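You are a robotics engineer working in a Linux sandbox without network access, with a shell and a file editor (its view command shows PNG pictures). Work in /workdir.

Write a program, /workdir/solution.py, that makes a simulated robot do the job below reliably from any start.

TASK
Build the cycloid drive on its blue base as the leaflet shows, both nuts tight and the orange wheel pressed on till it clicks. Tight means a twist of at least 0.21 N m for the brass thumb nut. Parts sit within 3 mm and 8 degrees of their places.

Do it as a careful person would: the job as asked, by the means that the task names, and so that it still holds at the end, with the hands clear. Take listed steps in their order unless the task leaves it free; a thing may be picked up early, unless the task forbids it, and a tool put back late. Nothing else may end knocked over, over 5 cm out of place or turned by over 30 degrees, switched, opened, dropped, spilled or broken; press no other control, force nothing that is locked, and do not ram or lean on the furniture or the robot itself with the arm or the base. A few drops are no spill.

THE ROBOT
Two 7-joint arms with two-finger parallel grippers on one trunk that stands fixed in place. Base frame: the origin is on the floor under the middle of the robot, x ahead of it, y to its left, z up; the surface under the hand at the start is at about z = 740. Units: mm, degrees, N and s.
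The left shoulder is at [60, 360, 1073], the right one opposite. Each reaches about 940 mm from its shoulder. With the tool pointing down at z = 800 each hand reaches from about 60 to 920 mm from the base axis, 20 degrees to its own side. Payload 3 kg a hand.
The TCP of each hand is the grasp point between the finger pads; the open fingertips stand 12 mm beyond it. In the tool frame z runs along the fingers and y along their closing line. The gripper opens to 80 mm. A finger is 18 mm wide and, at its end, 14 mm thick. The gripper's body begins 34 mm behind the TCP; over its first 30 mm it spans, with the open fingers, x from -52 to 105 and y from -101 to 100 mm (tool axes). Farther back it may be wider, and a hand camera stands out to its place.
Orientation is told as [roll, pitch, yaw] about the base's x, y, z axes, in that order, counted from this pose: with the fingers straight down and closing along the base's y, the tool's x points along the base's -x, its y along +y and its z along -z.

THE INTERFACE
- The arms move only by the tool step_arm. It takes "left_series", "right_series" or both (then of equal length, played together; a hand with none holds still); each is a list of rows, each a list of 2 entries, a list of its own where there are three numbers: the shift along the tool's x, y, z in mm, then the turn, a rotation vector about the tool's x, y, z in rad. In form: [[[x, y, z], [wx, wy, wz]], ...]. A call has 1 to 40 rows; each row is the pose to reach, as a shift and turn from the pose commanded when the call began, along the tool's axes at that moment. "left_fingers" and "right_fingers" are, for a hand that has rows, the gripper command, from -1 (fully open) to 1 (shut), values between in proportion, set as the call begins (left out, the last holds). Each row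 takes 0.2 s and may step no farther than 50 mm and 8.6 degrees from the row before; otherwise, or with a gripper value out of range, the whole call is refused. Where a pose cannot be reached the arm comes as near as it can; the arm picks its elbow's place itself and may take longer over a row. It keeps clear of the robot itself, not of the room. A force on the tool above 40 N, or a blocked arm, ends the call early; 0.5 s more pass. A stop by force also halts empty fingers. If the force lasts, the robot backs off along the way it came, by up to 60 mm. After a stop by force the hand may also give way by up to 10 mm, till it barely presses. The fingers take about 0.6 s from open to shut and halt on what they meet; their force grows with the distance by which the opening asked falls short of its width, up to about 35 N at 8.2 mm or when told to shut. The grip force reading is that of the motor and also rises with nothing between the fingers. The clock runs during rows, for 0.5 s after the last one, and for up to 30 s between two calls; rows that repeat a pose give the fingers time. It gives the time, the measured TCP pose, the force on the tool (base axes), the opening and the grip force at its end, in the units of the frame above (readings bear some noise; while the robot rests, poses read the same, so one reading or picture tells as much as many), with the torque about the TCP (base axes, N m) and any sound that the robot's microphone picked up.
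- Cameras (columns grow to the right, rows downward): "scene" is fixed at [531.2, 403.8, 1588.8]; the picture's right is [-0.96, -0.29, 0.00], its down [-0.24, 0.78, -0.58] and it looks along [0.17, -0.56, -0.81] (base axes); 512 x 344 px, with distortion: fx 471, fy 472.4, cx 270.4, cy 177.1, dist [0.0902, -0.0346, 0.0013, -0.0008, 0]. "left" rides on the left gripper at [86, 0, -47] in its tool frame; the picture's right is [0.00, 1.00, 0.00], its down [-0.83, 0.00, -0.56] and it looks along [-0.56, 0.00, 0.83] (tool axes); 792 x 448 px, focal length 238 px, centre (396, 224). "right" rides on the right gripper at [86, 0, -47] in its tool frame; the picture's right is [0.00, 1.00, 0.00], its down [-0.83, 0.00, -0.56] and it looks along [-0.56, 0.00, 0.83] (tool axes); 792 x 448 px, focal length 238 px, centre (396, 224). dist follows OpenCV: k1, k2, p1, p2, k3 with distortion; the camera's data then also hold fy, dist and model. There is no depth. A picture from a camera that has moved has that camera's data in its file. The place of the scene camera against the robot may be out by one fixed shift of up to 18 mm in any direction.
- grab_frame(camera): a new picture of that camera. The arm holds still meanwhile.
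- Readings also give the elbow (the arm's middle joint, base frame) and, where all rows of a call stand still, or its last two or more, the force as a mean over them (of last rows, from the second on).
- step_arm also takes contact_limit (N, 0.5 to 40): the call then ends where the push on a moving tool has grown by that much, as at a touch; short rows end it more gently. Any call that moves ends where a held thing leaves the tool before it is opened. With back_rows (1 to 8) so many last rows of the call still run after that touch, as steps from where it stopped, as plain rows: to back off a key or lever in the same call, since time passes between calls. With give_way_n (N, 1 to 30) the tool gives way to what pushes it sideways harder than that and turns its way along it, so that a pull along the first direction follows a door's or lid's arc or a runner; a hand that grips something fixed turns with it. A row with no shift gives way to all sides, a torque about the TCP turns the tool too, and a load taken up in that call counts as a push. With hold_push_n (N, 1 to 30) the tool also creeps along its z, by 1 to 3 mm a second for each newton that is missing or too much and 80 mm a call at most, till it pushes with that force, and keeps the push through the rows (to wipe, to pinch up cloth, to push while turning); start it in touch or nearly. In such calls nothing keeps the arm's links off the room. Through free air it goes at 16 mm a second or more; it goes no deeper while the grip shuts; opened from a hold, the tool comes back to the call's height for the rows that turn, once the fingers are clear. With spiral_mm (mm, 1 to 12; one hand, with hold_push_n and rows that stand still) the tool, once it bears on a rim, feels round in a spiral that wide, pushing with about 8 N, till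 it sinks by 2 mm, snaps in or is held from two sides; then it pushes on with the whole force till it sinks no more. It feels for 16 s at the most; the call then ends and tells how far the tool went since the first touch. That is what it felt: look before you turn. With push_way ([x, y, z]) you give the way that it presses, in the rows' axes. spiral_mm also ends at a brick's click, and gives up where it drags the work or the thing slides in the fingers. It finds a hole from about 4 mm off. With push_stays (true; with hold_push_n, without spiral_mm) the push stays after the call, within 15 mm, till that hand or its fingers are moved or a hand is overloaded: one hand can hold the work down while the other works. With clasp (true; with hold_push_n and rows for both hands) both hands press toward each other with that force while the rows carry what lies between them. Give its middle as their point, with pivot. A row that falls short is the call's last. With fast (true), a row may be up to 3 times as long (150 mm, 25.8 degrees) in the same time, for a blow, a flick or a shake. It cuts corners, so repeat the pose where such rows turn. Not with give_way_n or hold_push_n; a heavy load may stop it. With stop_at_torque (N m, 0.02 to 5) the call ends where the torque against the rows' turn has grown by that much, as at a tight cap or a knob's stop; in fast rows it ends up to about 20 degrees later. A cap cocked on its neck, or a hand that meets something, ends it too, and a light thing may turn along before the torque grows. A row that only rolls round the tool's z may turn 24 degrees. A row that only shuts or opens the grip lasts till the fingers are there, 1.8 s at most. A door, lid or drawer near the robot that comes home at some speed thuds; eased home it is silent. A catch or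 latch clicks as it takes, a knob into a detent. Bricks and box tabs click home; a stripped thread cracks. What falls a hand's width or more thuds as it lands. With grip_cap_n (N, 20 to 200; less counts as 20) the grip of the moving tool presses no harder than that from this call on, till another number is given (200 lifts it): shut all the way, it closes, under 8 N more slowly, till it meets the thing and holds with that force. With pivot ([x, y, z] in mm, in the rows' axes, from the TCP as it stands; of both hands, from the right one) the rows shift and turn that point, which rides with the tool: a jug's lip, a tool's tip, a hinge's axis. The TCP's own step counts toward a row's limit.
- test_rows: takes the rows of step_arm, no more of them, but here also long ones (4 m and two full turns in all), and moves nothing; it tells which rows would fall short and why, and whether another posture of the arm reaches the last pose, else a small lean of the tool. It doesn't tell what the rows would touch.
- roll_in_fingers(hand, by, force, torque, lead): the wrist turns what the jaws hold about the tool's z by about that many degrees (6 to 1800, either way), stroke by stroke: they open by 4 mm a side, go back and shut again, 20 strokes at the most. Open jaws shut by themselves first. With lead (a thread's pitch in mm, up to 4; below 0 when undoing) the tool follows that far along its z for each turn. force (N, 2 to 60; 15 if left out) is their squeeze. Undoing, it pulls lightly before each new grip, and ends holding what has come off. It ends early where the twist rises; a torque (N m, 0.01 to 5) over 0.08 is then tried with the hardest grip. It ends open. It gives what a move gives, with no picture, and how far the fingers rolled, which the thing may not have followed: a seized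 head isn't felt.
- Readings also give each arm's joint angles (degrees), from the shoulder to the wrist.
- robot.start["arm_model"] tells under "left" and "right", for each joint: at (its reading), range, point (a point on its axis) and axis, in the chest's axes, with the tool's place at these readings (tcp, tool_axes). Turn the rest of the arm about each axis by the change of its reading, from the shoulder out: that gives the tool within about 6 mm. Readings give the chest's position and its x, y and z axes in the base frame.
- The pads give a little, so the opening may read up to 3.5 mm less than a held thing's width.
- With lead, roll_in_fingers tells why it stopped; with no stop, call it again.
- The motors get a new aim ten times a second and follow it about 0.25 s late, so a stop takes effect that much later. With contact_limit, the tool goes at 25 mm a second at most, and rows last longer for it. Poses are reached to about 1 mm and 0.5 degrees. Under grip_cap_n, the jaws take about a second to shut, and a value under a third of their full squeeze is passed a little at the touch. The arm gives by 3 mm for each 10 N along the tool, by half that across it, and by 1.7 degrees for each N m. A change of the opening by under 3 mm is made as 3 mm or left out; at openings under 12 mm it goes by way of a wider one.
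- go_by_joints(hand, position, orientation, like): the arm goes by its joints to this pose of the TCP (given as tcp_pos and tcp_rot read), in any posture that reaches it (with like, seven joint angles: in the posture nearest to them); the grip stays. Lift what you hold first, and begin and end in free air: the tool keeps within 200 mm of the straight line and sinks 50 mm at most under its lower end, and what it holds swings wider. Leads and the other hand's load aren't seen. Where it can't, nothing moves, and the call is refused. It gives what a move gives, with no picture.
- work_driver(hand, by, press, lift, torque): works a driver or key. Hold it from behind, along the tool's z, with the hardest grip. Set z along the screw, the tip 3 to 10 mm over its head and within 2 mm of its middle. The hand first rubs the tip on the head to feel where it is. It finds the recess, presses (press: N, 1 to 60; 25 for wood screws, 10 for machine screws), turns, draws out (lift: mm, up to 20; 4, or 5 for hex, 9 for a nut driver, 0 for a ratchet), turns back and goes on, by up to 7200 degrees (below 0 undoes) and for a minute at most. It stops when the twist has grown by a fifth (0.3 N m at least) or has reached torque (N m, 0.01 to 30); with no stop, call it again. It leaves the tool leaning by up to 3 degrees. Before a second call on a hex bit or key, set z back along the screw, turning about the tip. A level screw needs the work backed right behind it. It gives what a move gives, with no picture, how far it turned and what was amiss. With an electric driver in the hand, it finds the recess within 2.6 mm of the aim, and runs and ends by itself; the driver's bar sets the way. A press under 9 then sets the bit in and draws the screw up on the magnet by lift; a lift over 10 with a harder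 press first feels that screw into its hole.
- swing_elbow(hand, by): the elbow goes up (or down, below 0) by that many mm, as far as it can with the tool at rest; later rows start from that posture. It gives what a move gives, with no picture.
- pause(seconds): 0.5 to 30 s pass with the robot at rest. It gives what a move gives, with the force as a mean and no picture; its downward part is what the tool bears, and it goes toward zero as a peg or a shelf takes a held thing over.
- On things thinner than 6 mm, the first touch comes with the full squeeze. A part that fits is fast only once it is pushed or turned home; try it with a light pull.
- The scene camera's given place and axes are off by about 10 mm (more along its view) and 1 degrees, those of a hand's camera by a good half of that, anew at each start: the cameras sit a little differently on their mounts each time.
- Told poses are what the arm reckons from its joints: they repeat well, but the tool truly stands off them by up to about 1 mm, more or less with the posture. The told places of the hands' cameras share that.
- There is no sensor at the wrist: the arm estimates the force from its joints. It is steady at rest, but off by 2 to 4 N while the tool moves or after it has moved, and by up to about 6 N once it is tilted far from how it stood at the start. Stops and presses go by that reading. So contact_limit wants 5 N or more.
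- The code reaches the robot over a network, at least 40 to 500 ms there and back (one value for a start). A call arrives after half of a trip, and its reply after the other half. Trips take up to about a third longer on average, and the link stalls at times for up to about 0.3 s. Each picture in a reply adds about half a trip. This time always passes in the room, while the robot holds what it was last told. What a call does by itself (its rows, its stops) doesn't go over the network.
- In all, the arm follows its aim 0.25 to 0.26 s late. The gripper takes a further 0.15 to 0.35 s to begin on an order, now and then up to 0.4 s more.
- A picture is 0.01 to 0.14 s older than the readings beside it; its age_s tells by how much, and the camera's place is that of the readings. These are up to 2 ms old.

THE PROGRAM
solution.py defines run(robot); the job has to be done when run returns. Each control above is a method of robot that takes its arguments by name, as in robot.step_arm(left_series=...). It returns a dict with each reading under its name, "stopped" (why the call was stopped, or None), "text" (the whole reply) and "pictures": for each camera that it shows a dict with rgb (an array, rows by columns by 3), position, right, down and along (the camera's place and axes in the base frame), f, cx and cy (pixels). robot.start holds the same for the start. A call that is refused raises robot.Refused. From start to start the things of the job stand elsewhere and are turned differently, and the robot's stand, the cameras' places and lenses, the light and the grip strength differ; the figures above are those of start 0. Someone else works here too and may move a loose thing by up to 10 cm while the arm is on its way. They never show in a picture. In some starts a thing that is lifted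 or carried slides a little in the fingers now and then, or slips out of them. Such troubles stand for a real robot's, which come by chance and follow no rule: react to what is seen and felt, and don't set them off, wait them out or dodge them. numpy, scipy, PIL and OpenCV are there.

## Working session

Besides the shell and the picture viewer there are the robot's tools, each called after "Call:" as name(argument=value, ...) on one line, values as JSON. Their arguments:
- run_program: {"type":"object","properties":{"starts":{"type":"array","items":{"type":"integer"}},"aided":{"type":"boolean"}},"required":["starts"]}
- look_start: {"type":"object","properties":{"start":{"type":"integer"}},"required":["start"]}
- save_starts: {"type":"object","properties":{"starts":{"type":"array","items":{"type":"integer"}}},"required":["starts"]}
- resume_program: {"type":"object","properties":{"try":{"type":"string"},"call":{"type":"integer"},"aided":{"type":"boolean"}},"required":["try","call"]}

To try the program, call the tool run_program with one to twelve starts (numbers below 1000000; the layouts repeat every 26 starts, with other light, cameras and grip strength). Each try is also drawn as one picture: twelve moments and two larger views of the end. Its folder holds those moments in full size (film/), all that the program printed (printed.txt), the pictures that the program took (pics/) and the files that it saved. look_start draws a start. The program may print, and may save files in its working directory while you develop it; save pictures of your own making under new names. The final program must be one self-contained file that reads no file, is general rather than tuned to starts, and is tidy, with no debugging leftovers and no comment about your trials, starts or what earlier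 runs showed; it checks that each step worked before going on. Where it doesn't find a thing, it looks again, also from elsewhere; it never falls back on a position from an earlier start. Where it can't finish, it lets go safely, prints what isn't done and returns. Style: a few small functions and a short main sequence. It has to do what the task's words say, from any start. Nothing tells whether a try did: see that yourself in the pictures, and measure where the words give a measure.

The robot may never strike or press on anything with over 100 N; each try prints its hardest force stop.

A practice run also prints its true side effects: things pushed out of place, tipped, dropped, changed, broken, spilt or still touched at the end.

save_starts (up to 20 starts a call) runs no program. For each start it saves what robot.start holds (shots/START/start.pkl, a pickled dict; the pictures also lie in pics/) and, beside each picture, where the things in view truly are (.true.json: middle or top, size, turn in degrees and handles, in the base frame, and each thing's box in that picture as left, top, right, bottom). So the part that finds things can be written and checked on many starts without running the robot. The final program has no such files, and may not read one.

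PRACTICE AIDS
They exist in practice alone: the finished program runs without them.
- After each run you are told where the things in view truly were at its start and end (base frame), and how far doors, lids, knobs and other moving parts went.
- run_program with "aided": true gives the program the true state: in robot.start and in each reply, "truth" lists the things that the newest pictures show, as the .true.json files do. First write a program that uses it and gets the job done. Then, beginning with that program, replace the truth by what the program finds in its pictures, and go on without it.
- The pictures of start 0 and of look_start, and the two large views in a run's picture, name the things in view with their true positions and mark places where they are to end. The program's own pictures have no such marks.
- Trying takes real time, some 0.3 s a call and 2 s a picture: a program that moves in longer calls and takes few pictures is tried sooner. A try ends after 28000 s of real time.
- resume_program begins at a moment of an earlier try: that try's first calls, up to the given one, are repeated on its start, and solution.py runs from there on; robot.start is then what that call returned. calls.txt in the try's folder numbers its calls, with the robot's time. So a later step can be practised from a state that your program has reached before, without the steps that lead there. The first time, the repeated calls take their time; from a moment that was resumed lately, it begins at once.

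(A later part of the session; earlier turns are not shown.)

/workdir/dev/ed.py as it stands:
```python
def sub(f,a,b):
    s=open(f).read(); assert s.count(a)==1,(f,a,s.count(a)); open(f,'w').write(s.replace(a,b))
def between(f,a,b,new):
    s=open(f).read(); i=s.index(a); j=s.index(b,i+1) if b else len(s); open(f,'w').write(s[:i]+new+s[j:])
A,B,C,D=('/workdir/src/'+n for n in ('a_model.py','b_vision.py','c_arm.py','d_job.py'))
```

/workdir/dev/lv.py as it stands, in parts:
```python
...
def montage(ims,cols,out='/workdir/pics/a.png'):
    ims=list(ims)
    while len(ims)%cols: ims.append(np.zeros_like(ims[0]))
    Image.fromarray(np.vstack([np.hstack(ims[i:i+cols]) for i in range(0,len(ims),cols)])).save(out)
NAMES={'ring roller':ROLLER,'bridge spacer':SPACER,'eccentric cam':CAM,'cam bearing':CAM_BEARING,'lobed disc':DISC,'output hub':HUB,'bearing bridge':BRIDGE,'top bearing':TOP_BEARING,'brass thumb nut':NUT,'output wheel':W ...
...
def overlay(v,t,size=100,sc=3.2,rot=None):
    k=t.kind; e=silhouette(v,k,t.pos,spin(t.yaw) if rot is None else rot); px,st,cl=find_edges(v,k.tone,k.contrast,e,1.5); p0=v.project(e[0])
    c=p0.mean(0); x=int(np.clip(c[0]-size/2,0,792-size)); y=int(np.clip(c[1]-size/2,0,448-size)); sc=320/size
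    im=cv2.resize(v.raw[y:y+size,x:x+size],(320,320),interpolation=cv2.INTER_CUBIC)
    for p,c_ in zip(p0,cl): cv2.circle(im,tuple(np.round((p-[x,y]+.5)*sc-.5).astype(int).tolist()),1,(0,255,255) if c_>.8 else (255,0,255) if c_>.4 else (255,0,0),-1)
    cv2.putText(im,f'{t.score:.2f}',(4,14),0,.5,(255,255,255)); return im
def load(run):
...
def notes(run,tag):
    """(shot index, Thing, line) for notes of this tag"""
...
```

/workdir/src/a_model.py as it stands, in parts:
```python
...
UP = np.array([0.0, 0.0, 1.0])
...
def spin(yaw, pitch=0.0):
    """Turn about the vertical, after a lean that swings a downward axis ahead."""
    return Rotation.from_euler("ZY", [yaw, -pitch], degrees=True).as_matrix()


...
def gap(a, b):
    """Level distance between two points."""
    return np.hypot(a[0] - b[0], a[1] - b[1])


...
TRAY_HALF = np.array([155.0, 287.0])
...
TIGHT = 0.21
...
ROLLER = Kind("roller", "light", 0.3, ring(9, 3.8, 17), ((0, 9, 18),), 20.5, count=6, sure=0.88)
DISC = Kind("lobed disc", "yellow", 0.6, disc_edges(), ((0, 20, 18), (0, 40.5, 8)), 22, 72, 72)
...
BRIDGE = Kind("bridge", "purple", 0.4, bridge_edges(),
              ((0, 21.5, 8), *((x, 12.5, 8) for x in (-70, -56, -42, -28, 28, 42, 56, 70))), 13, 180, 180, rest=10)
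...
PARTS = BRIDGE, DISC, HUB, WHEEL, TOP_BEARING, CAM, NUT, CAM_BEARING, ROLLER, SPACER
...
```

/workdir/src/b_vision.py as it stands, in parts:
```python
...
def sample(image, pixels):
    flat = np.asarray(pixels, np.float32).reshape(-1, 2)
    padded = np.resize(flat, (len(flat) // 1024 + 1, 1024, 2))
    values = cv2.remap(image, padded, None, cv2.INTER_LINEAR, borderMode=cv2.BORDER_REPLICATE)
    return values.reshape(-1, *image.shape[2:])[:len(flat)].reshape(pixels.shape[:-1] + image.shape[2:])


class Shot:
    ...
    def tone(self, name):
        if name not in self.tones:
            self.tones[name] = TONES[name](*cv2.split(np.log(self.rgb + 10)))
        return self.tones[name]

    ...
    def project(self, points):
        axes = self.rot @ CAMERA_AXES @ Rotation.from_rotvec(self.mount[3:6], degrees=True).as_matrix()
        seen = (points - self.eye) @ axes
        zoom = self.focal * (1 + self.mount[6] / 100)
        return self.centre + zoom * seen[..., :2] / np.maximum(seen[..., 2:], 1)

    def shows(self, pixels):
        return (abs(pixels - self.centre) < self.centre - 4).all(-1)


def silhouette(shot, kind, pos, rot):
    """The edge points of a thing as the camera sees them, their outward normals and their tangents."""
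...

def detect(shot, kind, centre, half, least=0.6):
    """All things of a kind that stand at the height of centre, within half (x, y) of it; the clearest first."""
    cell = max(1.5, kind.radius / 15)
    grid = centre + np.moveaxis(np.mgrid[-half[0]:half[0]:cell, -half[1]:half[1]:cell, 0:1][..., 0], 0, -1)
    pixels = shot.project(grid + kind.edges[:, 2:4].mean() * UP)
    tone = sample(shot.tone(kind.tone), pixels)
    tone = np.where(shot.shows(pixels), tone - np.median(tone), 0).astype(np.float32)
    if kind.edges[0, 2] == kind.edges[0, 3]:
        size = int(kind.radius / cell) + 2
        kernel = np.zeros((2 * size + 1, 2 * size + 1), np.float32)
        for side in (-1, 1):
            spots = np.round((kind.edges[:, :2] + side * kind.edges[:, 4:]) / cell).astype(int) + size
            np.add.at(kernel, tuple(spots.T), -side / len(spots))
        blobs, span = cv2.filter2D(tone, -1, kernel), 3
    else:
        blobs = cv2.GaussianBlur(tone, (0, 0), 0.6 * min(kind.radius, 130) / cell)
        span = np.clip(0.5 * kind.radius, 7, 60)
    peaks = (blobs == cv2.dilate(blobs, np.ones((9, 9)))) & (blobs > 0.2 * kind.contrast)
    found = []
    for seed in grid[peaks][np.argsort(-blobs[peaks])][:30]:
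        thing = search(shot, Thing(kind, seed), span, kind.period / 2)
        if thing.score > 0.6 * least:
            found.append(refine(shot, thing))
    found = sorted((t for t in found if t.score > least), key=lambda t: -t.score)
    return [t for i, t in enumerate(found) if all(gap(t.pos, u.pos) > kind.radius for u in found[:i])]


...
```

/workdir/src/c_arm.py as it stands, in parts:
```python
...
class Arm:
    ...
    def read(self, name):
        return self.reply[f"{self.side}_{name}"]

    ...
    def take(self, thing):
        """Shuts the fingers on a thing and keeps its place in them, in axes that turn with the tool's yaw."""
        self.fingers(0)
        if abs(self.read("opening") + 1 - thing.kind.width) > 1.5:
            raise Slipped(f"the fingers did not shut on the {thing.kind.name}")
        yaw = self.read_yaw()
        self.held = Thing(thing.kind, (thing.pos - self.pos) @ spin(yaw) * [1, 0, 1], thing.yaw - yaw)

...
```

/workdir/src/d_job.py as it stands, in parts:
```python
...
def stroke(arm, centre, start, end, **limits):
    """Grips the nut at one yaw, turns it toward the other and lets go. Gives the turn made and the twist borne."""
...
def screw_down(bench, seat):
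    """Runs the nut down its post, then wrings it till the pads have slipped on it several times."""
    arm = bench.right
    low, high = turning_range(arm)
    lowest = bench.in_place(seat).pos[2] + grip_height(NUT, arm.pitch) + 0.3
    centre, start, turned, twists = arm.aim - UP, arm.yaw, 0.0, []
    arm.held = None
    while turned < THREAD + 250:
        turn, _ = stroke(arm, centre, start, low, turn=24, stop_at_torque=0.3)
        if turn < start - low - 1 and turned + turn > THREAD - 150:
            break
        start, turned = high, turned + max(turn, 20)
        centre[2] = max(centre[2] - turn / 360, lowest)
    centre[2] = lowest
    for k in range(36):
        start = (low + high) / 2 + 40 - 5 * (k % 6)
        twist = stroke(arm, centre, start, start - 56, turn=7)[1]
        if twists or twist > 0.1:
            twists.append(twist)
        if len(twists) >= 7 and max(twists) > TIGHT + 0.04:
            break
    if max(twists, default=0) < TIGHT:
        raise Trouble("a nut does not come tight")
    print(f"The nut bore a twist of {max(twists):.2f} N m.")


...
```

```bash
cd /workdir; for r in 32 38 40 51; do echo $r; awk '/MOUNT nut/{printf "\n"} /# stroke/{printf "%d>%d:%s ",$3,$4,$5}' runs/022_start$r/log.txt; echo; done; grep -n "MOUNT nut" -A140 runs/022_start32/log.txt | sed -n 62,100p | cut -c1-190
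```

```text
32

100>-94:-0.02 210>-94:-0.03 210>-94:0.02 210>-94:-0.02 210>-94:0.02 210>-94:-0.02 210>-94:-0.04 210>90:0.00 98>42:0.01 93>37:0.00 88>32:0.26 83>27:0.20 78>22:0.17 73>17:0.14 98>42:0.08 93>37:0.13 88>32:-0.01 
100>-82:-0.02 222>-82:0.00 222>-82:-0.02 222>-82:0.02 222>-82:-0.02 222>-82:-0.04 222>-82:-0.02 222>71:0.16 110>54:0.06 105>49:0.24 100>44:0.15 95>39:0.14 90>34:0.07 85>29:0.02 110>54:0.06 105>49:0.18 100>44:0.26 
38

100>-94:0.04 210>-94:-0.07 210>-94:0.01 210>-94:0.00 210>-94:-0.02 210>-94:0.04 210>-94:-0.09 210>80:0.05 98>42:0.08 93>37:-0.06 88>32:0.23 83>27:0.43 78>22:0.22 73>17:0.13 98>42:0.19 93>37:0.02 88>32:-0.04 
100>-82:0.01 222>-82:-0.01 222>-82:0.00 222>-82:-0.03 222>-82:-0.03 222>-82:-0.06 222>-82:-0.17 222>51:0.09 110>54:0.12 105>49:0.23 100>44:0.40 95>39:0.07 90>34:0.05 85>29:-0.17 110>54:0.06 
40

100>-94:0.05 210>-94:-0.02 210>-94:-0.02 210>-94:-0.01 210>-94:-0.02 210>-94:-0.03 210>-94:-0.03 210>81:-0.01 98>42:0.36 93>37:0.26 88>32:0.21 83>27:0.09 78>22:0.09 73>17:0.44 98>42:0.43 
100>-82:-0.01 222>-82:-0.03 222>-82:-0.02 222>-82:-0.03 222>-82:-0.02 222>-82:-0.08 222>-82:0.02 222>89:-0.03 110>54:0.42 105>49:0.46 100>44:0.37 95>39:0.06 90>34:0.12 85>29:0.11 110>54:0.09 
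51

100>-94:0.02 210>-94:0.00 210>-94:-0.02 210>-94:-0.01 210>-94:-0.03 210>-94:0.07 210>-94:-0.02 210>56:0.01 98>42:0.06 93>37:0.08 88>32:0.09 83>27:0.25 78>22:0.24 73>17:0.18 98>42:0.24 93>37:0.15 88>32:0.02 83>27:0.19 78>22:0.27 
100>-82:0.00 222>-82:0.03 222>-82:0.09 222>-82:-0.02 222>-82:-0.03 222>-82:-0.03 222>-82:-0.03 222>83:0.11 110>54:0.23 105>49:0.20 100>44:0.07 95>39:0.03 90>34:0.01 85>29:0.24 110>54:0.32 
503-# stroke 98.00 42.00 0.01
504-343 574.8 r stroke 3 {'fast': 1} [790.2, -245.4, 844.6] [0.0, -0.2, 93.2] F [0.4, 0.7, -0.1] Tz -0.17 o 36.3 0.0 
505-344 576.1 r stroke 1 {'fingers': 1.0} [790.4, -245.2, 844.9] [-0.1, -0.2, 92.9] F [2.1, 2.1, 0.4] Tz -0.21 o 27.2 26.3 
506-345 578.4 r stroke 8  [790.1, -245.6, 844.5] [0.0, -0.4, 36.9] F [-0.1, -2.2, -0.8] Tz -0.17 o 27.0 25.7 
507-346 579.8 r release 1 {'fingers': 0.1} [790.1, -245.7, 844.5] [0.0, -0.4, 36.9] F [0.5, -2.3, -0.9] Tz -0.17 o 35.9 0.0 
508-# stroke 93.00 37.00 0.00
509-347 581.2 r stroke 3 {'fast': 1} [790.1, -245.2, 844.8] [-0.1, -0.2, 88.0] F [2.4, -1.5, -0.6] Tz -0.05 o 35.9 0.0 
510-348 582.5 r stroke 1 {'fingers': 1.0} [790.2, -245.2, 844.7] [-0.1, -0.2, 87.8] F [0.6, -2.7, 1.0] Tz -0.03 o 27.0 25.6 
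511-349 584.9 r stroke 8  [790.5, -245.4, 844.5] [0.0, -0.5, 32.2] F [4.7, -1.3, -1.3] Tz 0.24 o 27.0 25.9 
512-350 586.4 r release 1 {'fingers': 0.1} [790.5, -245.5, 844.5] [0.1, -0.2, 32.0] F [3.4, -1.3, -1.3] Tz -0.02 o 35.9 0.0 
513-# stroke 88.00 32.00 0.26
514-351 587.8 r stroke 3 {'fast': 1} [789.9, -245.1, 844.2] [0.1, 0.0, 83.1] F [2.6, -1.6, 0.3] Tz 0.03 o 35.9 0.1 
515-352 588.9 r stroke 1 {'fingers': 1.0} [790.2, -245.3, 845.1] [0.2, 0.0, 83.1] F [1.1, -1.0, 1.6] Tz -0.07 o 27.0 26.3 
516-353 591.2 r stroke 8  [790.9, -245.1, 844.7] [0.0, -0.3, 27.5] F [1.6, -3.0, 0.1] Tz -0.04 o 27.2 25.4 
517-354 592.9 r release 1 {'fingers': 0.1} [790.9, -245.1, 844.8] [0.0, -0.3, 26.9] F [0.8, -2.4, 0.3] Tz -0.24 o 36.1 0.1 
518-# stroke 83.00 27.00 0.20
519-355 594.2 r stroke 3 {'fast': 1} [790.0, -245.7, 844.0] [-0.1, -0.1, 78.0] F [2.2, -1.1, -0.4] Tz -0.02 o 36.1 0.1 
520-356 595.5 r stroke 1 {'fingers': 1.0} [790.1, -245.8, 844.5] [-0.1, -0.1, 78.1] F [1.9, -2.8, 0.7] Tz -0.02 o 27.2 25.5 
521-357 597.8 r stroke 8  [790.2, -245.7, 844.3] [0.0, -0.4, 22.3] F [3.1, -2.3, 1.0] Tz 0.04 o 27.4 26.0 
522-358 599.3 r release 1 {'fingers': 0.1} [790.2, -245.6, 844.3] [0.0, -0.4, 21.8] F [2.4, -1.3, 0.9] Tz -0.13 o 36.3 0.0 
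523-# stroke 78.00 22.00 0.17
524-359 600.7 r stroke 3 {'fast': 1} [790.6, -246.0, 844.6] [-0.1, -0.3, 73.2] F [2.2, -2.5, 0.0] Tz -0.05 o 36.3 0.1 
525-360 602.0 r stroke 1 {'fingers': 1.0} [790.2, -244.9, 844.7] [-0.1, -0.3, 72.9] F [1.9, -3.3, 0.4] Tz -0.13 o 27.4 26.5 
526-361 604.3 r stroke 8  [790.5, -245.3, 844.4] [0.0, -0.4, 17.2] F [0.5, -0.5, 1.1] Tz -0.01 o 27.4 25.8 
527-362 605.9 r release 1 {'fingers': 0.1} [790.5, -245.3, 844.4] [0.0, -0.5, 16.7] F [0.5, 0.1, 0.7] Tz -0.15 o 36.5 0.0 
528-# stroke 73.00 17.00 0.14
529-363 607.5 r stroke 4 {'fast': 1} [790.2, -245.3, 844.8] [-0.1, 0.1, 98.4] F [2.6, -2.6, -1.9] Tz 0.16 o 36.5 0.1 
530-364 608.8 r stroke 1 {'fingers': 1.0} [790.0, -245.2, 845.0] [-0.1, 0.1, 98.0] F [-0.8, -5.0, 0.5] Tz 0.12 o 27.4 25.7 
531-365 611.1 r stroke 8  [790.3, -245.1, 844.8] [0.0, -0.3, 42.0] F [1.4, -1.0, 2.0] Tz -0.05 o 27.4 25.9 
532-366 612.4 r release 1 {'fingers': 0.1} [790.3, -245.1, 844.8] [0.0, -0.3, 42.0] F [1.6, -0.7, 1.5] Tz -0.13 o 36.3 0.1 
533-# stroke 98.00 42.00 0.08
534-367 613.8 r stroke 3 {'fast': 1} [790.3, -244.5, 844.7] [0.0, -0.1, 93.2] F [2.1, -1.5, -1.4] Tz -0.11 o 36.3 0.1 
535-368 615.1 r stroke 1 {'fingers': 1.0} [790.0, -245.6, 844.3] [0.1, -0.1, 92.8] F [-2.6, -4.0, 0.9] Tz 0.01 o 27.4 25.9 
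536-369 617.5 r stroke 8  [790.6, -245.0, 844.1] [0.0, -0.5, 36.9] F [4.4, -1.8, -0.6] Tz 0.08 o 27.2 26.3 
537-370 618.8 r release 1 {'fingers': 0.1} [790.7, -245.2, 844.2] [0.1, -0.2, 36.9] F [4.2, -1.5, -0.7] Tz -0.05 o 36.1 0.2 
538-# stroke 93.00 37.00 0.13
539-371 620.1 r stroke 3 {'fast': 1} [790.2, -245.2, 844.6] [0.0, 0.0, 88.3] F [1.7, -1.1, 0.0] Tz -0.14 o 36.1 0.0 
540-372 621.5 r stroke 1 {'fingers': 1.0} [789.9, -245.4, 844.2] [0.1, -0.1, 88.0] F [-1.1, -1.6, 1.4] Tz -0.09 o 27.2 25.9 
541-373 623.8 r stroke 8  [790.6, -245.3, 844.1] [0.0, -0.4, 31.9] F [1.0, 0.4, -0.1] Tz -0.21 o 27.0 26.2 
```

```bash
cd /workdir; ls dev; grep -l "wring\|twist" dev/*.py; for r in 018_start16 019_start21; do echo $r; grep "^# " runs/$r/log.txt | cut -c1-160 | tail -32; done
```

```text
ba0.pkl
cal12.pkl
dbg.py
e1.py
ed.py
geo.py
ins.py
lib0.py
lib1.py
lv.py
nuts.py
show.py
sp.py
sum.py
t1.py
t10.py
t11.py
t12.py
t13.py
t14.py
t15.py
t16.py
t17.py
t18.py
t19.py
t2.py
t20.py
t21.py
t22.py
t23.py
t24.py
t25.py
t26.py
t27.py
t28.py
t29.py
t3.py
t30.py
t31.py
t32.py
t33.py
t4.py
t5.py
t6.py
t7.py
t8.py
t9.py
t9b.py
tri.py
vis.py
x1.py
x2.py
x3.py
dev/nuts.py
018_start16
# T 104.20 0.05 [ 0.01 -0.02 -0.02] [-0.06 -0.06 -0.06] 27.20 
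# T 102.20 0.10 [-0.01 -0.02 -0.02] [-0.11 -0.11 -0.12] 27.20 [(-45.0, 829.0)] [-90.0]
# T 100.20 0.04 [-0.02 -0.04 -0.04] [-0.07 -0.07 -0.07] 27.20 
# T 98.20 0.01 [-0.06 -0.08 -0.08] [-0.09 -0.08 -0.09] 27.20 [(-50.0, 829.0)] [-90.0]
# T 96.20 0.09 [0.05 0.02 0.01] [-0.06 -0.07 -0.07] 27.20 
# T 94.20 0.03 [0.03 0.   0.  ] [-0.02 -0.03 -0.02] 27.20 [(-54.0, 829.0)] [-90.0]
# T 92.20 0.11 [0.08 0.02 0.03] [-0.1  -0.05 -0.06] 27.20 
# T 90.20 0.27 [0.15 0.08 0.07] [-0.17 -0.17 -0.18] 27.20 [(-58.0, 829.0)] [-90.0]
# T 88.20 0.22 [0.18 0.1  0.09] [-0.1 -0.1 -0.1] 27.20 
# T 86.20 0.19 [0.2  0.14 0.14] [-0.03 -0.03 -0.03] 27.20 [(-61.0, 829.0)] [-90.0]
# T 84.20 0.20 [0.18 0.1  0.08] [-0.08 -0.08 -0.08] 27.20 
# T 82.20 0.26 [0.29 0.16 0.13] [-0.06 -0.07 -0.07] 27.20 [(-65.0, 829.0)] [-90.0]
# T 80.20 0.19 [0.22 0.11 0.11] [-0.04 -0.04 -0.04] 27.20 
# T 78.20 0.14 [0.24 0.12 0.1 ] [0.01 0.01 0.01] 27.20 [(-68.0, 829.0)] [-90.0]
# T 76.20 0.17 [0.18 0.08 0.01] [-0.08 -0.08 -0.08] 27.20 
# T 74.20 0.12 [0.14 0.04 0.04] [-0.05 -0.05 -0.05] 27.20 [(-69.0, 829.0)] [-90.0]
# T 72.20 0.21 [0.2  0.15 0.1 ] [-0.06 -0.06 -0.06] 27.20 
# T 70.20 0.15 [0.18 0.13 0.07] [-0.02 -0.02 -0.03] 27.20 [(-70.0, 829.0)] [-90.0]
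# T 68.20 0.10 [0.15 0.11 0.07] [0.01 0.01 0.01] 27.20 
# T 66.20 0.08 [0.07 0.09 0.01] [-0.02 -0.02 -0.02] 27.20 [(-70.0, 829.0)] [-90.0]
# T 64.20 0.06 [ 0.07  0.03 -0.01] [-0.03 -0.03 -0.02] 27.20 
# T 62.20 0.01 [ 0.03 -0.01 -0.05] [-0.02 -0.02 -0.02] 26.80 [(-70.0, 829.0)] [-90.0]
# P slow [(-74.0, 829.0)] [-90.0] 0
# P slow [(-75.0, 829.0)] [-90.0] 0
# P slow [(-76.0, 829.0)] [-90.0] 0
# P mid [(-77.0, 829.0)] [-90.0] 0
# P mid [(-78.0, 829.0)] [-90.0] 0
# P mid [(-78.0, 829.0)] [-90.0] 0
# P fast [(-80.0, 829.0)] [-91.0] 0
# P fast [(-82.0, 829.0)] [-91.0] 0
# P fast [(-83.0, 829.0)] [-91.0] 0
# P fast [(-83.0, 829.0)] [-92.0] 0
019_start21
# start 214.20 [7.0] [-89.0]
# P 0 free -0.02 -0.07 -0.09 0.02 [-50.0] [-89.0]
# P 1 free -0.02 -0.02 -0.03 0.01 [-106.0] [-89.0]
# P 2 free -0.04 -0.03 0.00 -0.03 [-162.0] [-89.0]
# P 3 free 0.07 0.18 0.22 -0.04 [142.0] [-89.0]
# P 4 stop 48 -0.02 0.15 0.15 0.00 [85.0] [-89.0]
# P 5 free -0.06 0.00 0.01 -0.01 [29.0] [-89.0]
# P 6 free 0.03 0.10 0.12 -0.02 [-27.0] [-89.0]
# P 7 stop 25 -0.03 0.21 0.02 0.19 [-71.0] [-89.0]
# P 8 stop 16 0.12 0.18 0.05 0.13 [-72.0] [-89.0]
# P 9 stop 38 0.17 0.14 0.06 0.08 [-73.0] [-89.0]
# P 10 stop 7 0.01 0.07 0.04 0.03 [-73.0] [-89.0]
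# P 11 stop 3 0.09 0.36 0.09 0.27 [-74.0] [-89.0]
# P 12 free 0.22 0.31 -0.02 0.33 [-75.0] [-89.0]
# P 13 stop 1 0.05 0.24 0.10 0.14 [-75.0] [-89.0]
# P 14 free 0.19 0.23 0.06 0.17 [-76.0] [-90.0]
# P 15 stop 8 0.00 0.10 0.01 0.09 [-76.0] [-90.0]
# L 0.30 stop 4 [-76.0] [-90.0]
# L 0.35 stop 6 [-76.0] [-90.0]
# L 0.40 stop 8 [-76.0] [-90.0]
# L 0.45 free [-77.0] [-90.0]
# L 0.50 free [-77.0] [-90.0]
# F [-78.0] [-90.0]
# F [-79.0] [-90.0]
# F [-79.0] [-90.0]
# F [-80.0] [-91.0]
```

```bash
cd /workdir; python dev/nuts.py 016 017 2>&1 | cut -c1-120; grep -n "P slow\|P mid\|P fast" -B5 runs/018_start16/log.txt | grep -v "shot\|release" | cut -c1-170 | sed -n '1,4p;16,20p;32,52p'
```

```text
016_start0  [  0.  - grip 34.7 left -0.18  848.8 wrings 2 -84.0 -80.0 over 16.0
016_start0  [ 0.  70 grip 35.1 left -0.09  848.6 wrings 3 180.0 -173.0 over 13.0
016_start1  [  0.  - grip 39.9 left -0.11  850.3 wrings 1 -84.0 -84.0 over 20.0
016_start1  [ 0.  70 grip 39.8 left -0.18  851.1 wrings 3 180.0 -176.0 over 16.0
016_start12  [  0.  - grip 42.5 left -0.22  850.0 wrings 1 -84.0 -82.0 over 18.0
016_start12  [ 0.  70 grip 43.0 left -0.56  849.5 wrings 2 180.0 179.0 over 21.0
016_start3  [  0.  - grip 30.8 left -0.29  849.5 wrings 3 -84.0 -78.0 over 13.0
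016_start3  [ 0.  70 grip 30.9 left -0.20  849.8 wrings 4 -84.0 -81.0 over 17.0
016_start8  [  0.  - grip 31.4 left -0.26  849.5 wrings 4 -84.0 -73.0 over 9.0
016_start8  [ 0.  70 grip 30.8 left -0.10  850.2 wrings 2 -84.0 -77.0 over 13.0
017_start11  [  0.  - grip 28.6 left 0.23  849.5 wrings 2 -84.0 -72.0 over 8.0
017_start11  [ 0.  70 grip 29.5 left 0.35  849.5 wrings 5 180.0 -172.0 over 12.0
017_start15  [  0.  - grip 38.2 left -0.12  849.6 wrings 2 -84.0 -81.0 over 17.0
017_start15  [ 0.  70 grip N'] left 0.02  851.1 wrings 2 180.0 -178.0 over 18.0
017_start16  [  0.  - grip 30.7 left -0.37  852.7 wrings 14 -84.0 [] over []
017_start18  [  0.  - grip 33.2 left -0.26  849.7 wrings 5 -84.0 -77.0 over 13.0
017_start18  [ 0.  70 grip 33.2 left 0.08  850.2 wrings 5 180.0 -163.0 over 3.0
017_start19  [  0.  - grip 44.3 left -0.36  849.7 wrings 3 -84.0 -80.0 over 16.0
017_start19  [ 0.  70 grip 43.9 left 0.14  849.7 wrings 1 180.0 -176.0 over 16.0
017_start2  [  0.  - grip 38.4 left -0.26  849.6 wrings 2 -84.0 -73.0 over 10.0
017_start2  [ 0.  70 grip 39.4 left 0.00  849.1 wrings 4 180.0 -177.0 over 16.0
017_start20  [  0.  - grip 33.6 left -0.20  849.9 wrings 3 -84.0 -79.0 over 15.0
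017_start20  [ 0.  70 grip 33.2 left 0.19  849.5 wrings 4 180.0 -175.0 over 15.0
017_start21  [  0.  - grip 24.1 left -0.10  849.2 wrings 1 -84.0 -69.0 over 5.0
017_start21  [ 0.  70 grip 23.5 left 0.39  849.9 wrings 4 180.0 179.0 over 20.0
257-# T 62.20 0.01 [ 0.03 -0.01 -0.05] [-0.02 -0.02 -0.02] 26.80 [(-70.0, 829.0)] [-90.0]
258-221 698.5 r run 3 {'fast': 1} [789.6, -345.9, 846.3] [-0.1, 0.0, 134.4] F [0.6, -0.1, 0.4] Tz -0.01 o 36.0 0.1 
259-222 699.9 r run 1 {'fingers': 1.0} [789.7, -345.7, 846.5] [-0.1, -0.1, 134.1] F [-1.3, 0.0, 1.5] Tz -0.07 o 26.8 31.1 
260-223 705.5 r run 24  [789.8, -345.3, 846.3] [0.0, -0.3, 62.3] F [-0.1, -0.9, 0.2] Tz 0.08 o 27.2 31.5 
275-235 734.0 r run 11  [789.6, -345.3, 846.0] [0.0, -0.2, 62.3] F [0.1, 0.5, 0.0] Tz -0.07 o 27.2 30.8 
277:# P mid [(-77.0, 829.0)] [-90.0] 0
278-237 738.1 r run 4 {'fast': 1} [789.6, -345.5, 845.9] [0.2, -0.1, 141.3] F [1.0, -0.7, 0.0] Tz -0.2 o 36.0 0.1 
279-238 739.5 r run 1 {'fingers': 1.0} [789.5, -345.6, 845.9] [0.2, -0.1, 141.1] F [2.3, -0.7, -0.2] Tz -0.14 o 27.2 30.8 
280-239 742.5 r run 11  [789.7, -345.0, 845.9] [0.0, -0.1, 69.4] F [1.7, 1.0, 1.2] Tz 0.21 o 27.2 30.9 
295-251 763.5 r run 3 {'fast': 1} [789.3, -345.2, 845.6] [0.0, -0.1, 69.4] F [-0.2, -1.1, -0.2] Tz 0.2 o 26.8 31.2 
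297:# P fast [(-82.0, 829.0)] [-91.0] 0
298-253 767.0 r run 4 {'fast': 1} [789.4, -345.7, 846.1] [-0.1, -0.2, 148.3] F [0.5, 0.2, 0.7] Tz -0.03 o 36.0 0.1 
299-254 768.4 r run 1 {'fingers': 1.0} [789.3, -345.6, 846.2] [0.0, -0.4, 148.1] F [1.2, -0.6, 0.5] Tz 0.04 o 26.8 30.9 
300-255 770.0 r run 3 {'fast': 1} [789.0, -345.8, 845.7] [0.2, -0.4, 75.7] F [-2.2, -2.8, 0.4] Tz 0.02 o 27.2 31.1 
302:# P fast [(-83.0, 829.0)] [-91.0] 0
303-257 773.5 r run 4 {'fast': 1} [789.6, -345.2, 846.3] [-0.1, -0.1, 155.3] F [0.4, -0.1, -0.2] Tz -0.11 o 36.0 0.1 
304-258 774.9 r run 1 {'fingers': 1.0} [789.2, -346.0, 846.3] [0.1, -0.2, 154.8] F [-0.1, -2.1, -0.1] Tz -0.15 o 27.2 30.9 
305-259 776.3 r run 3 {'fast': 1} [788.9, -344.8, 845.5] [0.3, 0.1, 83.1] F [-3.3, -0.2, 0.0] Tz 0.07 o 27.2 30.2 
307:# P fast [(-83.0, 829.0)] [-92.0] 0
```

```bash
cd /workdir; cat > dev/e1.py <<'E'
exec(open('dev/ed.py').read())
sub(D,"""        twist = stroke(arm, centre, start, start - 56, turn=7)[1]
        if twists or twist > 0.1:
            twists.append(twist)
        if len(twists) >= 7 and max(twists) > TIGHT + 0.04:
""","""        twist = stroke(arm, centre, start, start - 70, turn=24 if 4 <= len(twists) < 8 else 7)[1]
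        if twists or twist > 0.1:
            twists.append(twist)
        if len(twists) >= 9 and max(twists) > TIGHT + 0.04:
""")
sub(D,"wrings it till the pads have slipped on it several times.","wrings it till the pads have slipped on it several times.\n\n    Quick strokes bite harder than slow ones.\n    ")
E
python dev/e1.py
show(){ grep -n -B$3 -A1 "$2" runs/022_start$1/log.txt | cut -c1-200; echo; }
for r in 37 38 42 48; do echo == $r; awk '/survey/ && !s && m {for(i=n-9;i<=n;i++) print substr(L[i],1,190); print ""; s=1} /MOUNT/{m=1;s=0} /# close/{s=0} {L[++n]=$0}' runs/022_start$r/log.txt | grep -v "rise\|travel"; done
```

```text
== 37
# plan right <lobed disc [ 820.25 -375.45  745.7 ] -20.9 s0.98> [ 793.1  -175.5   795.79] -8 -45.72 -60.00 20.74
198 310.5 r look_closely 4  [819.9, -375.3, 829.7] [0.2, 8.1, -45.6] F [-1.4, -1.1, -0.1] Tz -0.05 o 49.9 0.0 
199 shot 37 look_closely 
# close <lobed disc [ 819.62 -375.08  745.7 ] -20.9 s0.93> [-0.64  0.37 -0.  ]
200 313.0 r pick 4  [819.3, -375.2, 783.5] [-0.2, 8.0, -45.6] F [-0.1, -0.7, -0.3] Tz -0.03 o 49.9 0.1 
201 314.6 r pick 4 {'contact': 9} [820.2, -375.1, 775.3] [0.2, 7.9, -45.4] F [-2.2, -1.2, 3.0] Tz -0.06 o 49.9 0.0 ["stopped in row 4 (right hand): the force on the tool changed by as much a
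202 315.9 r release 1 {'fingers': -0.2} [820.3, -374.7, 775.2] [0.4, 7.9, -45.3] F [-0.4, 0.0, 3.3] Tz -0.03 o 47.1 0.6 

447 726.7 r look_closely 4  [608.4, -414.7, 823.0] [-0.2, 8.3, 24.1] F [-0.2, 0.7, 1.9] Tz 0.04 o 56.9 0.1 
448 shot 65 look_closely 
# close <wheel [ 607.32 -414.65  745.7 ] 0.0 s0.88> [-0.49 -1.02 -0.  ]
449 728.5 r pick 4  [608.1, -414.6, 786.4] [-0.2, 8.3, 24.1] F [-2.5, -1.3, 0.7] Tz 0.01 o 56.9 0.1 
450 730.1 r pick 5 {'contact': 9} [607.4, -415.0, 768.2] [0.0, 7.8, 24.2] F [0.9, -1.8, 1.8] Tz 0.15 o 56.9 0.1 
451 731.9 r take 1 {'fingers': 1.0} [607.4, -414.8, 769.4] [0.2, 7.6, 24.2] F [-0.9, -0.6, 2.6] Tz 0.14 o 43.9 32.6 
452 733.1 r release 1 {'fingers': -0.38} [607.3, -414.5, 768.1] [0.0, 8.1, 24.2] F [-0.9, -1.1, -0.6] Tz 0.16 o 55.0 0.0 

== 38
47 83.7 r look_closely 4  [792.8, -37.1, 827.9] [0.1, -7.9, 40.1] F [0.1, -1.5, -2.2] Tz 0.18 o 28.3 0.1 
48 shot 13 look_closely 
# close <roller [792.1  -39.78 745.39] 0.0 s0.99> [-1.17 -2.06  0.  ]
49 86.5 r pick 4  [792.0, -39.6, 782.2] [0.1, -7.9, 40.1] F [0.1, 0.3, -2.1] Tz 0.21 o 28.3 0.0 
50 88.3 r pick 5 {'contact': 9} [792.1, -39.8, 767.2] [0.1, -7.9, 40.1] F [0.3, 0.2, -0.9] Tz 0.33 o 28.3 0.0 
51 89.7 r take 1 {'fingers': 1.0} [792.2, -39.8, 767.2] [0.1, -7.9, 40.1] F [0.5, 0.3, -0.9] Tz 0.33 o 0.0 21.8 
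52 91.1 r release 1 {'fingers': 0.35} [792.2, -39.8, 767.2] [0.1, -7.9, 40.1] F [0.5, 0.4, -0.9] Tz 0.33 o 26.0 0.1 

== 42
115 207.8 r look_closely 4  [845.9, -83.5, 829.4] [-0.1, -16.7, 19.8] F [0.3, 1.8, -0.2] Tz 0.15 o 26.6 0.0 
116 shot 25 look_closely 
# close <roller [844.72 -86.95 746.19] 0.0 s0.98> [-1.54 -3.43  0.  ]
117 210.5 r pick 4  [844.6, -87.4, 784.9] [-0.2, -16.3, 20.3] F [1.3, -1.5, -0.4] Tz 0.18 o 26.6 0.0 
118 212.4 r pick 5 {'contact': 9} [845.8, -87.2, 769.0] [-0.2, -16.3, 20.3] F [-1.0, 1.7, 0.9] Tz 0.16 o 26.6 0.1 
119 214.0 r take 1 {'fingers': 1.0} [845.8, -87.2, 769.2] [-0.2, -16.3, 19.8] F [-1.4, 3.3, 0.6] Tz 0.1 o 0.0 23.8 
120 215.5 r release 1 {'fingers': 0.35} [845.8, -87.2, 769.1] [-0.2, -16.3, 19.8] F [-1.4, 3.1, 0.6] Tz 0.1 o 26.0 0.0 

== 48
69 103.1 r look_closely 4  [735.4, 132.1, 827.7] [0.1, -16.0, 67.8] F [-0.8, -1.3, 1.1] Tz -0.18 o 26.5 0.1 
70 shot 17 look_closely 
# close <roller [737.59 122.19 746.25] 0.0 s0.68> [ 3.04 -9.7  -0.  ]
71 105.3 r pick 4  [737.8, 121.6, 784.0] [0.1, -16.0, 67.8] F [-2.0, -0.4, 0.8] Tz -0.26 o 26.5 0.0 
72 107.0 r pick 5 {'contact': 9} [737.4, 122.2, 769.4] [0.1, -16.0, 67.8] F [-1.8, 0.2, 0.8] Tz -0.19 o 26.5 0.1 
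73 108.2 r take 1 {'fingers': 1.0} [737.4, 122.2, 769.2] [0.1, -16.0, 68.3] F [-1.8, 0.2, 0.6] Tz -0.15 o 15.0 31.1 
74 109.4 r release 1 {'fingers': 0.35} [737.4, 122.2, 769.3] [0.1, -16.0, 68.3] F [-1.8, 0.1, 0.7] Tz -0.16 o 26.0 0.0 

326 504.0 r look_closely 4  [630.0, 49.2, 823.2] [-0.1, 0.1, 0.0] F [-1.2, -0.9, 1.0] Tz -0.14 o 38.1 0.0 
327 shot 62 look_closely 
# close <nut [628.9   50.06 746.25] 0.0 s0.92> [-1.52  0.24 -0.  ]
328 505.9 r pick 4  [629.1, 49.9, 779.3] [-0.1, 0.1, 0.0] F [-1.8, 1.2, 0.3] Tz -0.06 o 38.1 0.0 
329 507.6 r pick 5 {'contact': 9} [629.1, 50.6, 760.8] [-0.1, 0.0, 0.0] F [-1.4, 0.6, 0.9] Tz -0.04 o 38.1 0.1 
330 508.9 r take 1 {'fingers': 1.0} [629.1, 50.5, 760.9] [-0.1, 0.0, 0.0] F [-1.5, 0.7, 1.3] Tz -0.01 o 26.9 30.9 
332 511.5 r release 1 {'fingers': 0.1} [629.1, 50.2, 854.6] [-0.1, 0.0, 0.0] F [-0.5, -0.3, -0.5] Tz -0.11 o 36.0 0.0 
```

```bash
cd /workdir; cat > dev/t34.py <<'E'
exec(open('/workdir/dev/lv.py').read())
def tr(v,name,p,r=70): return [(x['centre'],x['tilt'],x['yaw']) for x in v.truth if name in x['name'] and gap(x['centre'],p)<r]
ims=[]
S=load('022_start48')
for i,t,l in notes('022_start48','close'):
    if t.kind is ROLLER: print(i,l[:90].strip(),tr(S[i],'roller',t.pos,40))
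    if t.kind is ROLLER and t.score<.8: ims.append(overlay(S[i],t,130))
print([tr(S[i],'roller',[737,125],40) for i in range(14,21)])
print([tr(S[i],'nut',[629,50],100) for i in range(62,66)])
S=load('022_start37')
for i,t,l in notes('022_start37','close'):
    if t.kind is DISC: print(i,l[:90].strip(),tr(S[i],'disc',t.pos,140),tr(S[i+1],'disc',t.pos,140)); ims.append(overlay(S[i],t,220))
montage(ims,4)
E
python dev/t34.py; grep "# plan" runs/022_start48/log.txt | sed -n 3,14p | cut -c1-150
```

```text
13 # close <roller [792.08  10.39 746.25] 0.0 s0.94> [-0.66 -0.68  0.  ] [([793.0, 11.0, 755.0], 0, -90.0)]
14 # close <roller [792.33  10.66 746.25] 0.0 s0.91> [0.26 0.27 0.  ] [([793.0, 11.0, 755.0], 0, -90.0)]
17 # close <roller [737.59 122.19 746.25] 0.0 s0.68> [ 3.04 -9.7  -0.  ] []
22 # close <roller [794.77  64.76 746.25] 0.0 s0.99> [ 2.76  1.65 -0.  ] [([793.0, 63.0, 755.0], 0, -90.0)]
23 # close <roller [737.52   3.87 746.25] 140.0 s0.92> [-1.44 -0.8  -0.  ] [([739.0, 4.0, 755.0], 0, 52.0)]
26 # close <roller [846.65  11.41 746.25] 0.0 s1.00> [ 1.8  -0.07  0.  ] [([845.0, 11.0, 755.0], 0, -90.0)]
27 # close <roller [736.78   4.92 746.25] 43.5 s0.99> [-2.18  0.25 -0.  ] [([738.0, 4.0, 755.0], 0, -43.0)]
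30 # close <roller [792.87 116.08 746.25] 0.0 s0.99> [0.96 0.86 0.  ] [([793.0, 115.0, 755.0], 0, -90.0)]
31 # close <roller [689.61  85.07 746.25] 0.1 s1.00> [-0.92  0.66 -0.  ] [([691.0, 84.0, 755.0], 0, -90.0)]
34 # close <roller [846.94  64.32 746.25] 0.0 s1.00> [2.62 0.56 0.  ] [([845.0, 63.0, 755.0], 0, -90.0)]
35 # close <roller [743.86  -0.14 746.25] 244.1 s0.03> [ 4.9  -4.81  0.  ] []
36 # close <roller [792.1    1.53 746.25] 0.0 s0.98> [-0.13  0.12  0.  ] [([794.0, 1.0, 755.0], 0, 156.0)]
39 # close <roller [846.85 116.19 746.25] 0.0 s0.99> [2.69 0.27 0.  ] [([845.0, 115.0, 755.0], 0, -90.0)]
40 # close <roller [737.44   3.49 746.25] 91.9 s0.95> [-1.52 -1.18 -0.  ] [([739.0, 3.0, 755.0], 0, 4.0)]
[[], [], [], [], [], [], []]
[[([630.0, 50.0, 753.0], 0, -180.0), ([670.0, 0.0, 753.0], 0, -180.0)], [([631.0, 52.0, 753.0], 0, 179.0), ([670.0, 0.0, 753.0], 0, -180.0)], [([631.0, 52.0, 753.0], 0, 179.0), ([670.0, 0.0, 753.0], 0, -180.0)], [([631.0, 52.0, 753.0], 0, 179.0), ([670.0, 0.0, 753.0], 0, -180.0)]]
37 # close <lobed disc [ 819.62 -375.08  745.7 ] -20.9 s0.93> [-0.64  0.37 -0.  ] [([818.0, -376.0, 755.0], 0, -75.0)] [([838.0, -328.0, 755.0], 0, -75.0)]
40 # close <lobed disc [ 839.92 -327.6   745.7 ] -21.3 s0.87> [-1.17 -0.17 -0.  ] [([838.0, -328.0, 755.0], 0, -75.0)] []
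# plan right <roller [792.73  11.07 746.25] 0.0 s0.98> [ 836.23 -124.29  796.1 ] 16 48.00 0.00 19.54
# plan right <roller [792.08  10.39 746.25] 0.0 s0.98> [ 836.23 -124.29  796.1 ] 16 48.00 0.00 22.09
# plan right <roller [734.55 131.89 746.25] 0.0 s0.92> [812.6  -84.85 796.09] 16 68.00 96.00 40.53
# plan left <roller [792.01  63.1  746.25] 0.0 s0.93> [738.96   4.67 746.25] -4 -156.00 -16.00 10.56
# plan right <roller [738.96   4.67 746.25] 140.0 s0.00> [812.6  -84.85 796.09] 8 0.00 72.00 12.32
# plan left <roller [844.85  11.47 746.25] 0.0 s1.00> [738.96   4.67 746.25] -32 -224.00 -180.00 45.34
# plan right <roller [738.96   4.67 746.25] 43.5 s0.00> [ 813.09 -164.41  796.05] 0 -68.00 -68.00 4.08
# plan left <roller [791.91 115.22 746.25] 0.0 s1.00> [690.53  84.41 746.25] 0 0.00 0.00 0.00
# plan right <roller [690.53  84.41 746.25] 0.1 s0.00> [767.01 -84.88 796.01] 0 -8.00 -8.00 1.69
# plan left <roller [844.32  63.77 746.25] 0.0 s0.95> [738.96   4.67 746.25] -20 -188.00 56.00 31.03
# plan right <roller [738.96   4.67 746.25] 244.1 s0.00> [ 767.24 -164.62  796.23] 0 -16.00 8.00 1.52
# plan right <roller [792.24   1.41 746.25] 0.0 s0.97> [ 767.24 -164.62  796.23] 16 -32.00 -76.00 25.58
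```

View /workdir/pics/a.png

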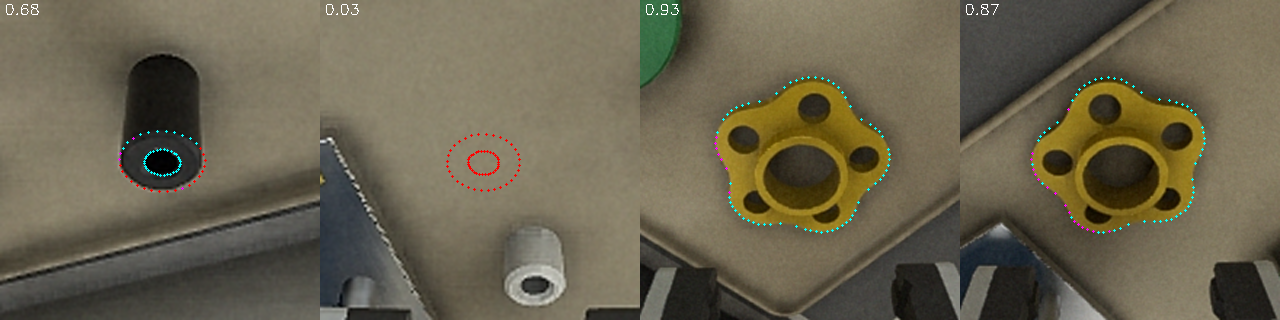

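```bash
cd /workdir; nproc; cat > dev/t35.py <<'E'
exec(open('/workdir/dev/lv.py').read())
import sys
from multiprocessing import Pool
cv2.setNumThreads(1)
def one(run):
    S=load(run); out=[]; l=notes(run,'kit')[0][2]; tray=np.array(re.findall(r'<tray \[([^\]]*)\]',l)[0].split(),float)
    for i,d in enumerate(S.S):
        if d['tag'] not in ('survey','look_closely') or (d['tag']!='survey' and i%2): continue
        v=S[i]
        grid=tray+np.moveaxis(np.mgrid[-175:175:3,-307:307:3,0:1][...,0],0,-1); px=v.project(grid+8*UP)
        for k in PARTS:
            for t in detect(v,k,tray+k.rest*UP,TRAY_HALF+20,k.sure):
                p,n,_=silhouette(v,k,t.pos,spin(t.yaw)); lev=np.median(sample(v.tone(k.tone),v.project(p-1.2*n)))-np.median(sample(v.tone(k.tone),px)[v.shows(px)])
                lev0=np.median(sample(v.tone(k.tone),v.project(p-1.2*n)))-np.median(sample(v.tone(k.tone),px))
                near=[x['name'] for x in v.truth if gap(x['centre'],t.pos)<5 and x['centre'][2]<780]
                ok=any(NAMES.get(n_) is k for n_ in near)
                out.append((run,i,k.name,ok,lev/k.contrast,lev0/k.contrast,t.score,t.pos,gap(t.pos,tray+[55,0,0])))
    return out
with Pool(8) as p: R=sum(p.map(one,[r[5:] for r in sorted(glob.glob('runs/022_*'))]),[])
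pickle.dump(R,open('dev/t35.pkl','wb'))
for k in PARTS:
    for ok in (True,False):
        a=np.array([r[4:7] for r in R if r[2]==k.name and r[3]==ok and (ok or r[8]>110)])
        if len(a): print(k.name,ok,len(a),'lev',np.percentile(a[:,0],[0,2,50,90,100]),'lev0',np.percentile(a[:,1],[0,2,50,100]))
E
time python dev/t35.py
```

```text
2
bridge True 39 lev [1.15 1.16 1.42 1.64 1.7 ] lev0 [1.15 1.16 1.42 1.7 ]
lobed disc True 32 lev [0.77 0.79 1.02 1.31 1.45] lev0 [0.78 0.8  1.02 2.62]
hub True 26 lev [1.26 1.27 1.44 1.6  1.65] lev0 [1.26 1.27 1.45 2.15]
wheel False 37 lev [1.16 1.2  1.41 1.47 1.49] lev0 [1.16 1.21 1.41 1.91]
top bearing True 44 lev [1.43 1.48 2.58 3.15 3.51] lev0 [1.42 1.49 2.58 3.52]
cam True 28 lev [0.84 0.85 1.12 1.39 1.46] lev0 [0.84 0.85 1.12 1.55]
nut True 141 lev [0.81 0.9  1.26 1.57 1.83] lev0 [0.8  0.92 1.29 2.17]
cam bearing True 24 lev [1.64 1.87 2.73 3.14 3.29] lev0 [1.64 1.89 2.73 3.71]
roller True 388 lev [0.58 1.07 1.73 2.23 2.79] lev0 [0.29 0.77 1.72 5.86]
roller False 3 lev [-1.07 -0.95  1.9   1.91  1.91] lev0 [1.79 1.79 1.82 2.27]
spacer True 159 lev [1.19 1.47 1.97 2.31 2.54] lev0 [1.02 1.24 1.97 2.88]
real	1m43.429s
user	3m17.907s
sys	0m2.379s
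```

```bash
cd /workdir; cat > dev/e1.py <<'E'
exec(open('dev/ed.py').read())
sub(B,"""    tone = sample(shot.tone(kind.tone), pixels)
    tone = np.where(shot.shows(pixels), tone - np.median(tone), 0).astype(np.float32)
""","""    tone, shown = sample(shot.tone(kind.tone), pixels), shot.shows(pixels)
    if not shown.any():
        return []
    ground = np.median(tone[shown])
    tone = np.where(shown, tone - ground, 0).astype(np.float32)
""")
sub(B,"""        if thing.score > 0.6 * least:
""","""        if thing.score > 0.6 * least and inner_tone(shot, thing) > ground + 0.2 * kind.contrast:
""")
sub(B,"""def detect(shot""",'''def inner_tone(shot, thing):
    points, normals, _ = silhouette(shot, thing.kind, thing.pos, spin(thing.yaw))
    return np.median(sample(shot.tone(thing.kind.tone), shot.project(points - 1.2 * normals)))


def detect(shot''')
sub(C,"""        if abs(self.read("opening") + 1 - thing.kind.width) > 1.5:
""","""        if not -0.5 < thing.kind.width - self.read("opening") < 2.2 + 0.03 * thing.kind.width:
""")
E
python dev/e1.py; python dev/t35.py; cat dev/t31.py | head -20; grep -n "NONE\|plan None" -B12 runs/022_start40/log.txt | cut -c1-150 | tail -5;  grep "# new" runs/022_start40/log.txt | cut -c1-100 | head -30
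```

```text
bridge True 39 lev [1.15 1.16 1.42 1.64 1.7 ] lev0 [1.15 1.16 1.42 1.7 ]
lobed disc True 32 lev [0.77 0.79 1.02 1.31 1.45] lev0 [0.78 0.8  1.02 2.62]
hub True 26 lev [1.26 1.27 1.44 1.6  1.65] lev0 [1.26 1.27 1.45 2.15]
wheel False 37 lev [1.16 1.2  1.41 1.47 1.49] lev0 [1.16 1.21 1.41 1.91]
top bearing True 44 lev [1.43 1.48 2.58 3.15 3.51] lev0 [1.42 1.49 2.58 3.52]
cam True 28 lev [0.84 0.85 1.12 1.39 1.46] lev0 [0.84 0.85 1.12 1.55]
nut True 142 lev [0.81 0.9  1.27 1.57 1.83] lev0 [-1.21  0.89  1.29  2.17]
cam bearing True 24 lev [1.64 1.87 2.73 3.14 3.29] lev0 [1.64 1.89 2.73 3.71]
roller True 388 lev [0.58 1.07 1.73 2.23 2.79] lev0 [0.29 0.77 1.72 5.86]
roller False 2 lev [1.9  1.9  1.9  1.91 1.91] lev0 [1.79 1.79 1.81 1.82]
spacer True 159 lev [1.19 1.47 1.97 2.31 2.54] lev0 [1.02 1.24 1.97 2.88]
exec(open('/workdir/dev/lv.py').read())
for f in sorted(glob.glob('runs/01[67]*/log.txt')):
    run=f.split('/')[1]; L=load(run); shots=[L[i] for i in range(5)]
    for v in shots: v.mount=L.S[5]['mount']
    b=notes(run,'mount right')[0][1]; y0=round(b.pos[1]/25)*25; t0=time.time(); g=find_tray(shots,b)
    print(run,g.pos[:2]-b.pos[:2]+[55,0],round(g.yaw-b.yaw,1),round(g.score,2),round(time.time()-t0,1))
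384-262 shot 54 seated 
385-# base <base [ 789.97 -175.62  796.55] 0.2 s0.68> [0.09 0.49 0.5 ]
386-# seated <spacer [ 790.7  -245.63  795.19] 0.2 s0.51> [ 0.47 -0.01 -1.01] 0.00
387-# MOUNT bridge [ 0.   0.  25.5]
388:# plan None
# new <lobed disc [ 820.44 -376.43  745.8 ] -21.4 s0.91>
# new <hub [ 716.05 -417.73  745.8 ] 0.0 s0.87>
# new <wheel [ 612.43 -421.58  745.8 ] 0.0 s0.85>
# new <top bearing [ 599.99 -308.06  745.8 ] 0.0 s0.86>
# new <cam [736.44 -38.19 745.8 ] 0.0 s0.89>
# new <nut [670.8  -50.37 745.8 ] 0.0 s0.91>
# new <roller [847.95  15.96 745.8 ] 0.0 s0.98>
# new <roller [794.58 -37.96 745.8 ] 0.0 s0.98>
# new <roller [848.25  68.73 745.8 ] 0.0 s0.96>
# new <roller [795.49  67.8  745.8 ] 0.0 s0.95>
# new <roller [795.09  14.78 745.8 ] 0.0 s0.93>
# new <spacer [736.19  13.25 745.8 ] 0.0 s0.89>
# new <nut [630.34  -0.17 745.8 ] 0.0 s0.95>
# new <cam bearing [635.22  59.78 745.8 ] 0.0 s0.98>
# new <roller [846.22 -39.52 745.8 ] 0.0 s1.00>
# new <spacer [735.16  64.66 745.8 ] 0.0 s1.00>
# new <wheel [ 612.75 -421.96  745.8 ] 0.0 s0.85>
# new <nut [670.76 -51.1  745.8 ] 0.0 s0.90>
# new <nut [630.44  -0.44 745.8 ] 0.0 s0.94>
# new <bridge [ 640.18 -175.71  755.8 ] -90.2 s0.75>
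# new <top bearing [ 599.82 -307.7   745.8 ] 0.0 s0.87>
```

```bash
cd /workdir; cat > dev/t36.py <<'E'
exec(open('/workdir/dev/lv.py').read())
R=pickle.load(open('dev/t35.pkl','rb'))
for k in PARTS:
    a=[r[6] for r in R if r[2]==k.name]; print(k.name,k.sure,np.percentile(a,[0,10,50,90]))
S=load('022_start40'); ims=[]
for i in (5,6,7,8):
    v=S[i]; d=detect(v,BRIDGE,np.array([735,-175,755.8]),TRAY_HALF+20,.3); print(i,[(t.pos,t.score) for t in d])
    if d: ims.append(overlay(v,d[0],280))
montage(ims,4)
E
python dev/t36.py
```

```text
bridge 0.75 [0.75 0.76 0.86 0.94]
lobed disc 0.75 [0.75 0.81 0.92 0.98]
hub 0.65 [0.76 0.88 1.   1.  ]
wheel 0.75 [0.8  0.84 0.89 0.95]
top bearing 0.75 [0.76 0.85 0.96 1.  ]
cam 0.75 [0.8  0.91 0.98 0.99]
nut 0.8 [0.8  0.85 0.93 0.98]
cam bearing 0.85 [0.86 0.97 1.   1.  ]
roller 0.88 [0.89 0.94 0.99 1.  ]
spacer 0.75 [0.75 0.85 1.   1.  ]
5 [(array([ 640.49, -175.23,  755.8 ]), np.float32(0.6402404))]
6 [(array([ 639.89, -174.78,  755.8 ]), np.float32(0.6783629))]
7 [(array([ 640.03, -175.24,  755.8 ]), np.float32(0.7491621))]
8 [(array([ 639.08, -174.54,  755.8 ]), np.float32(0.51322615))]
```

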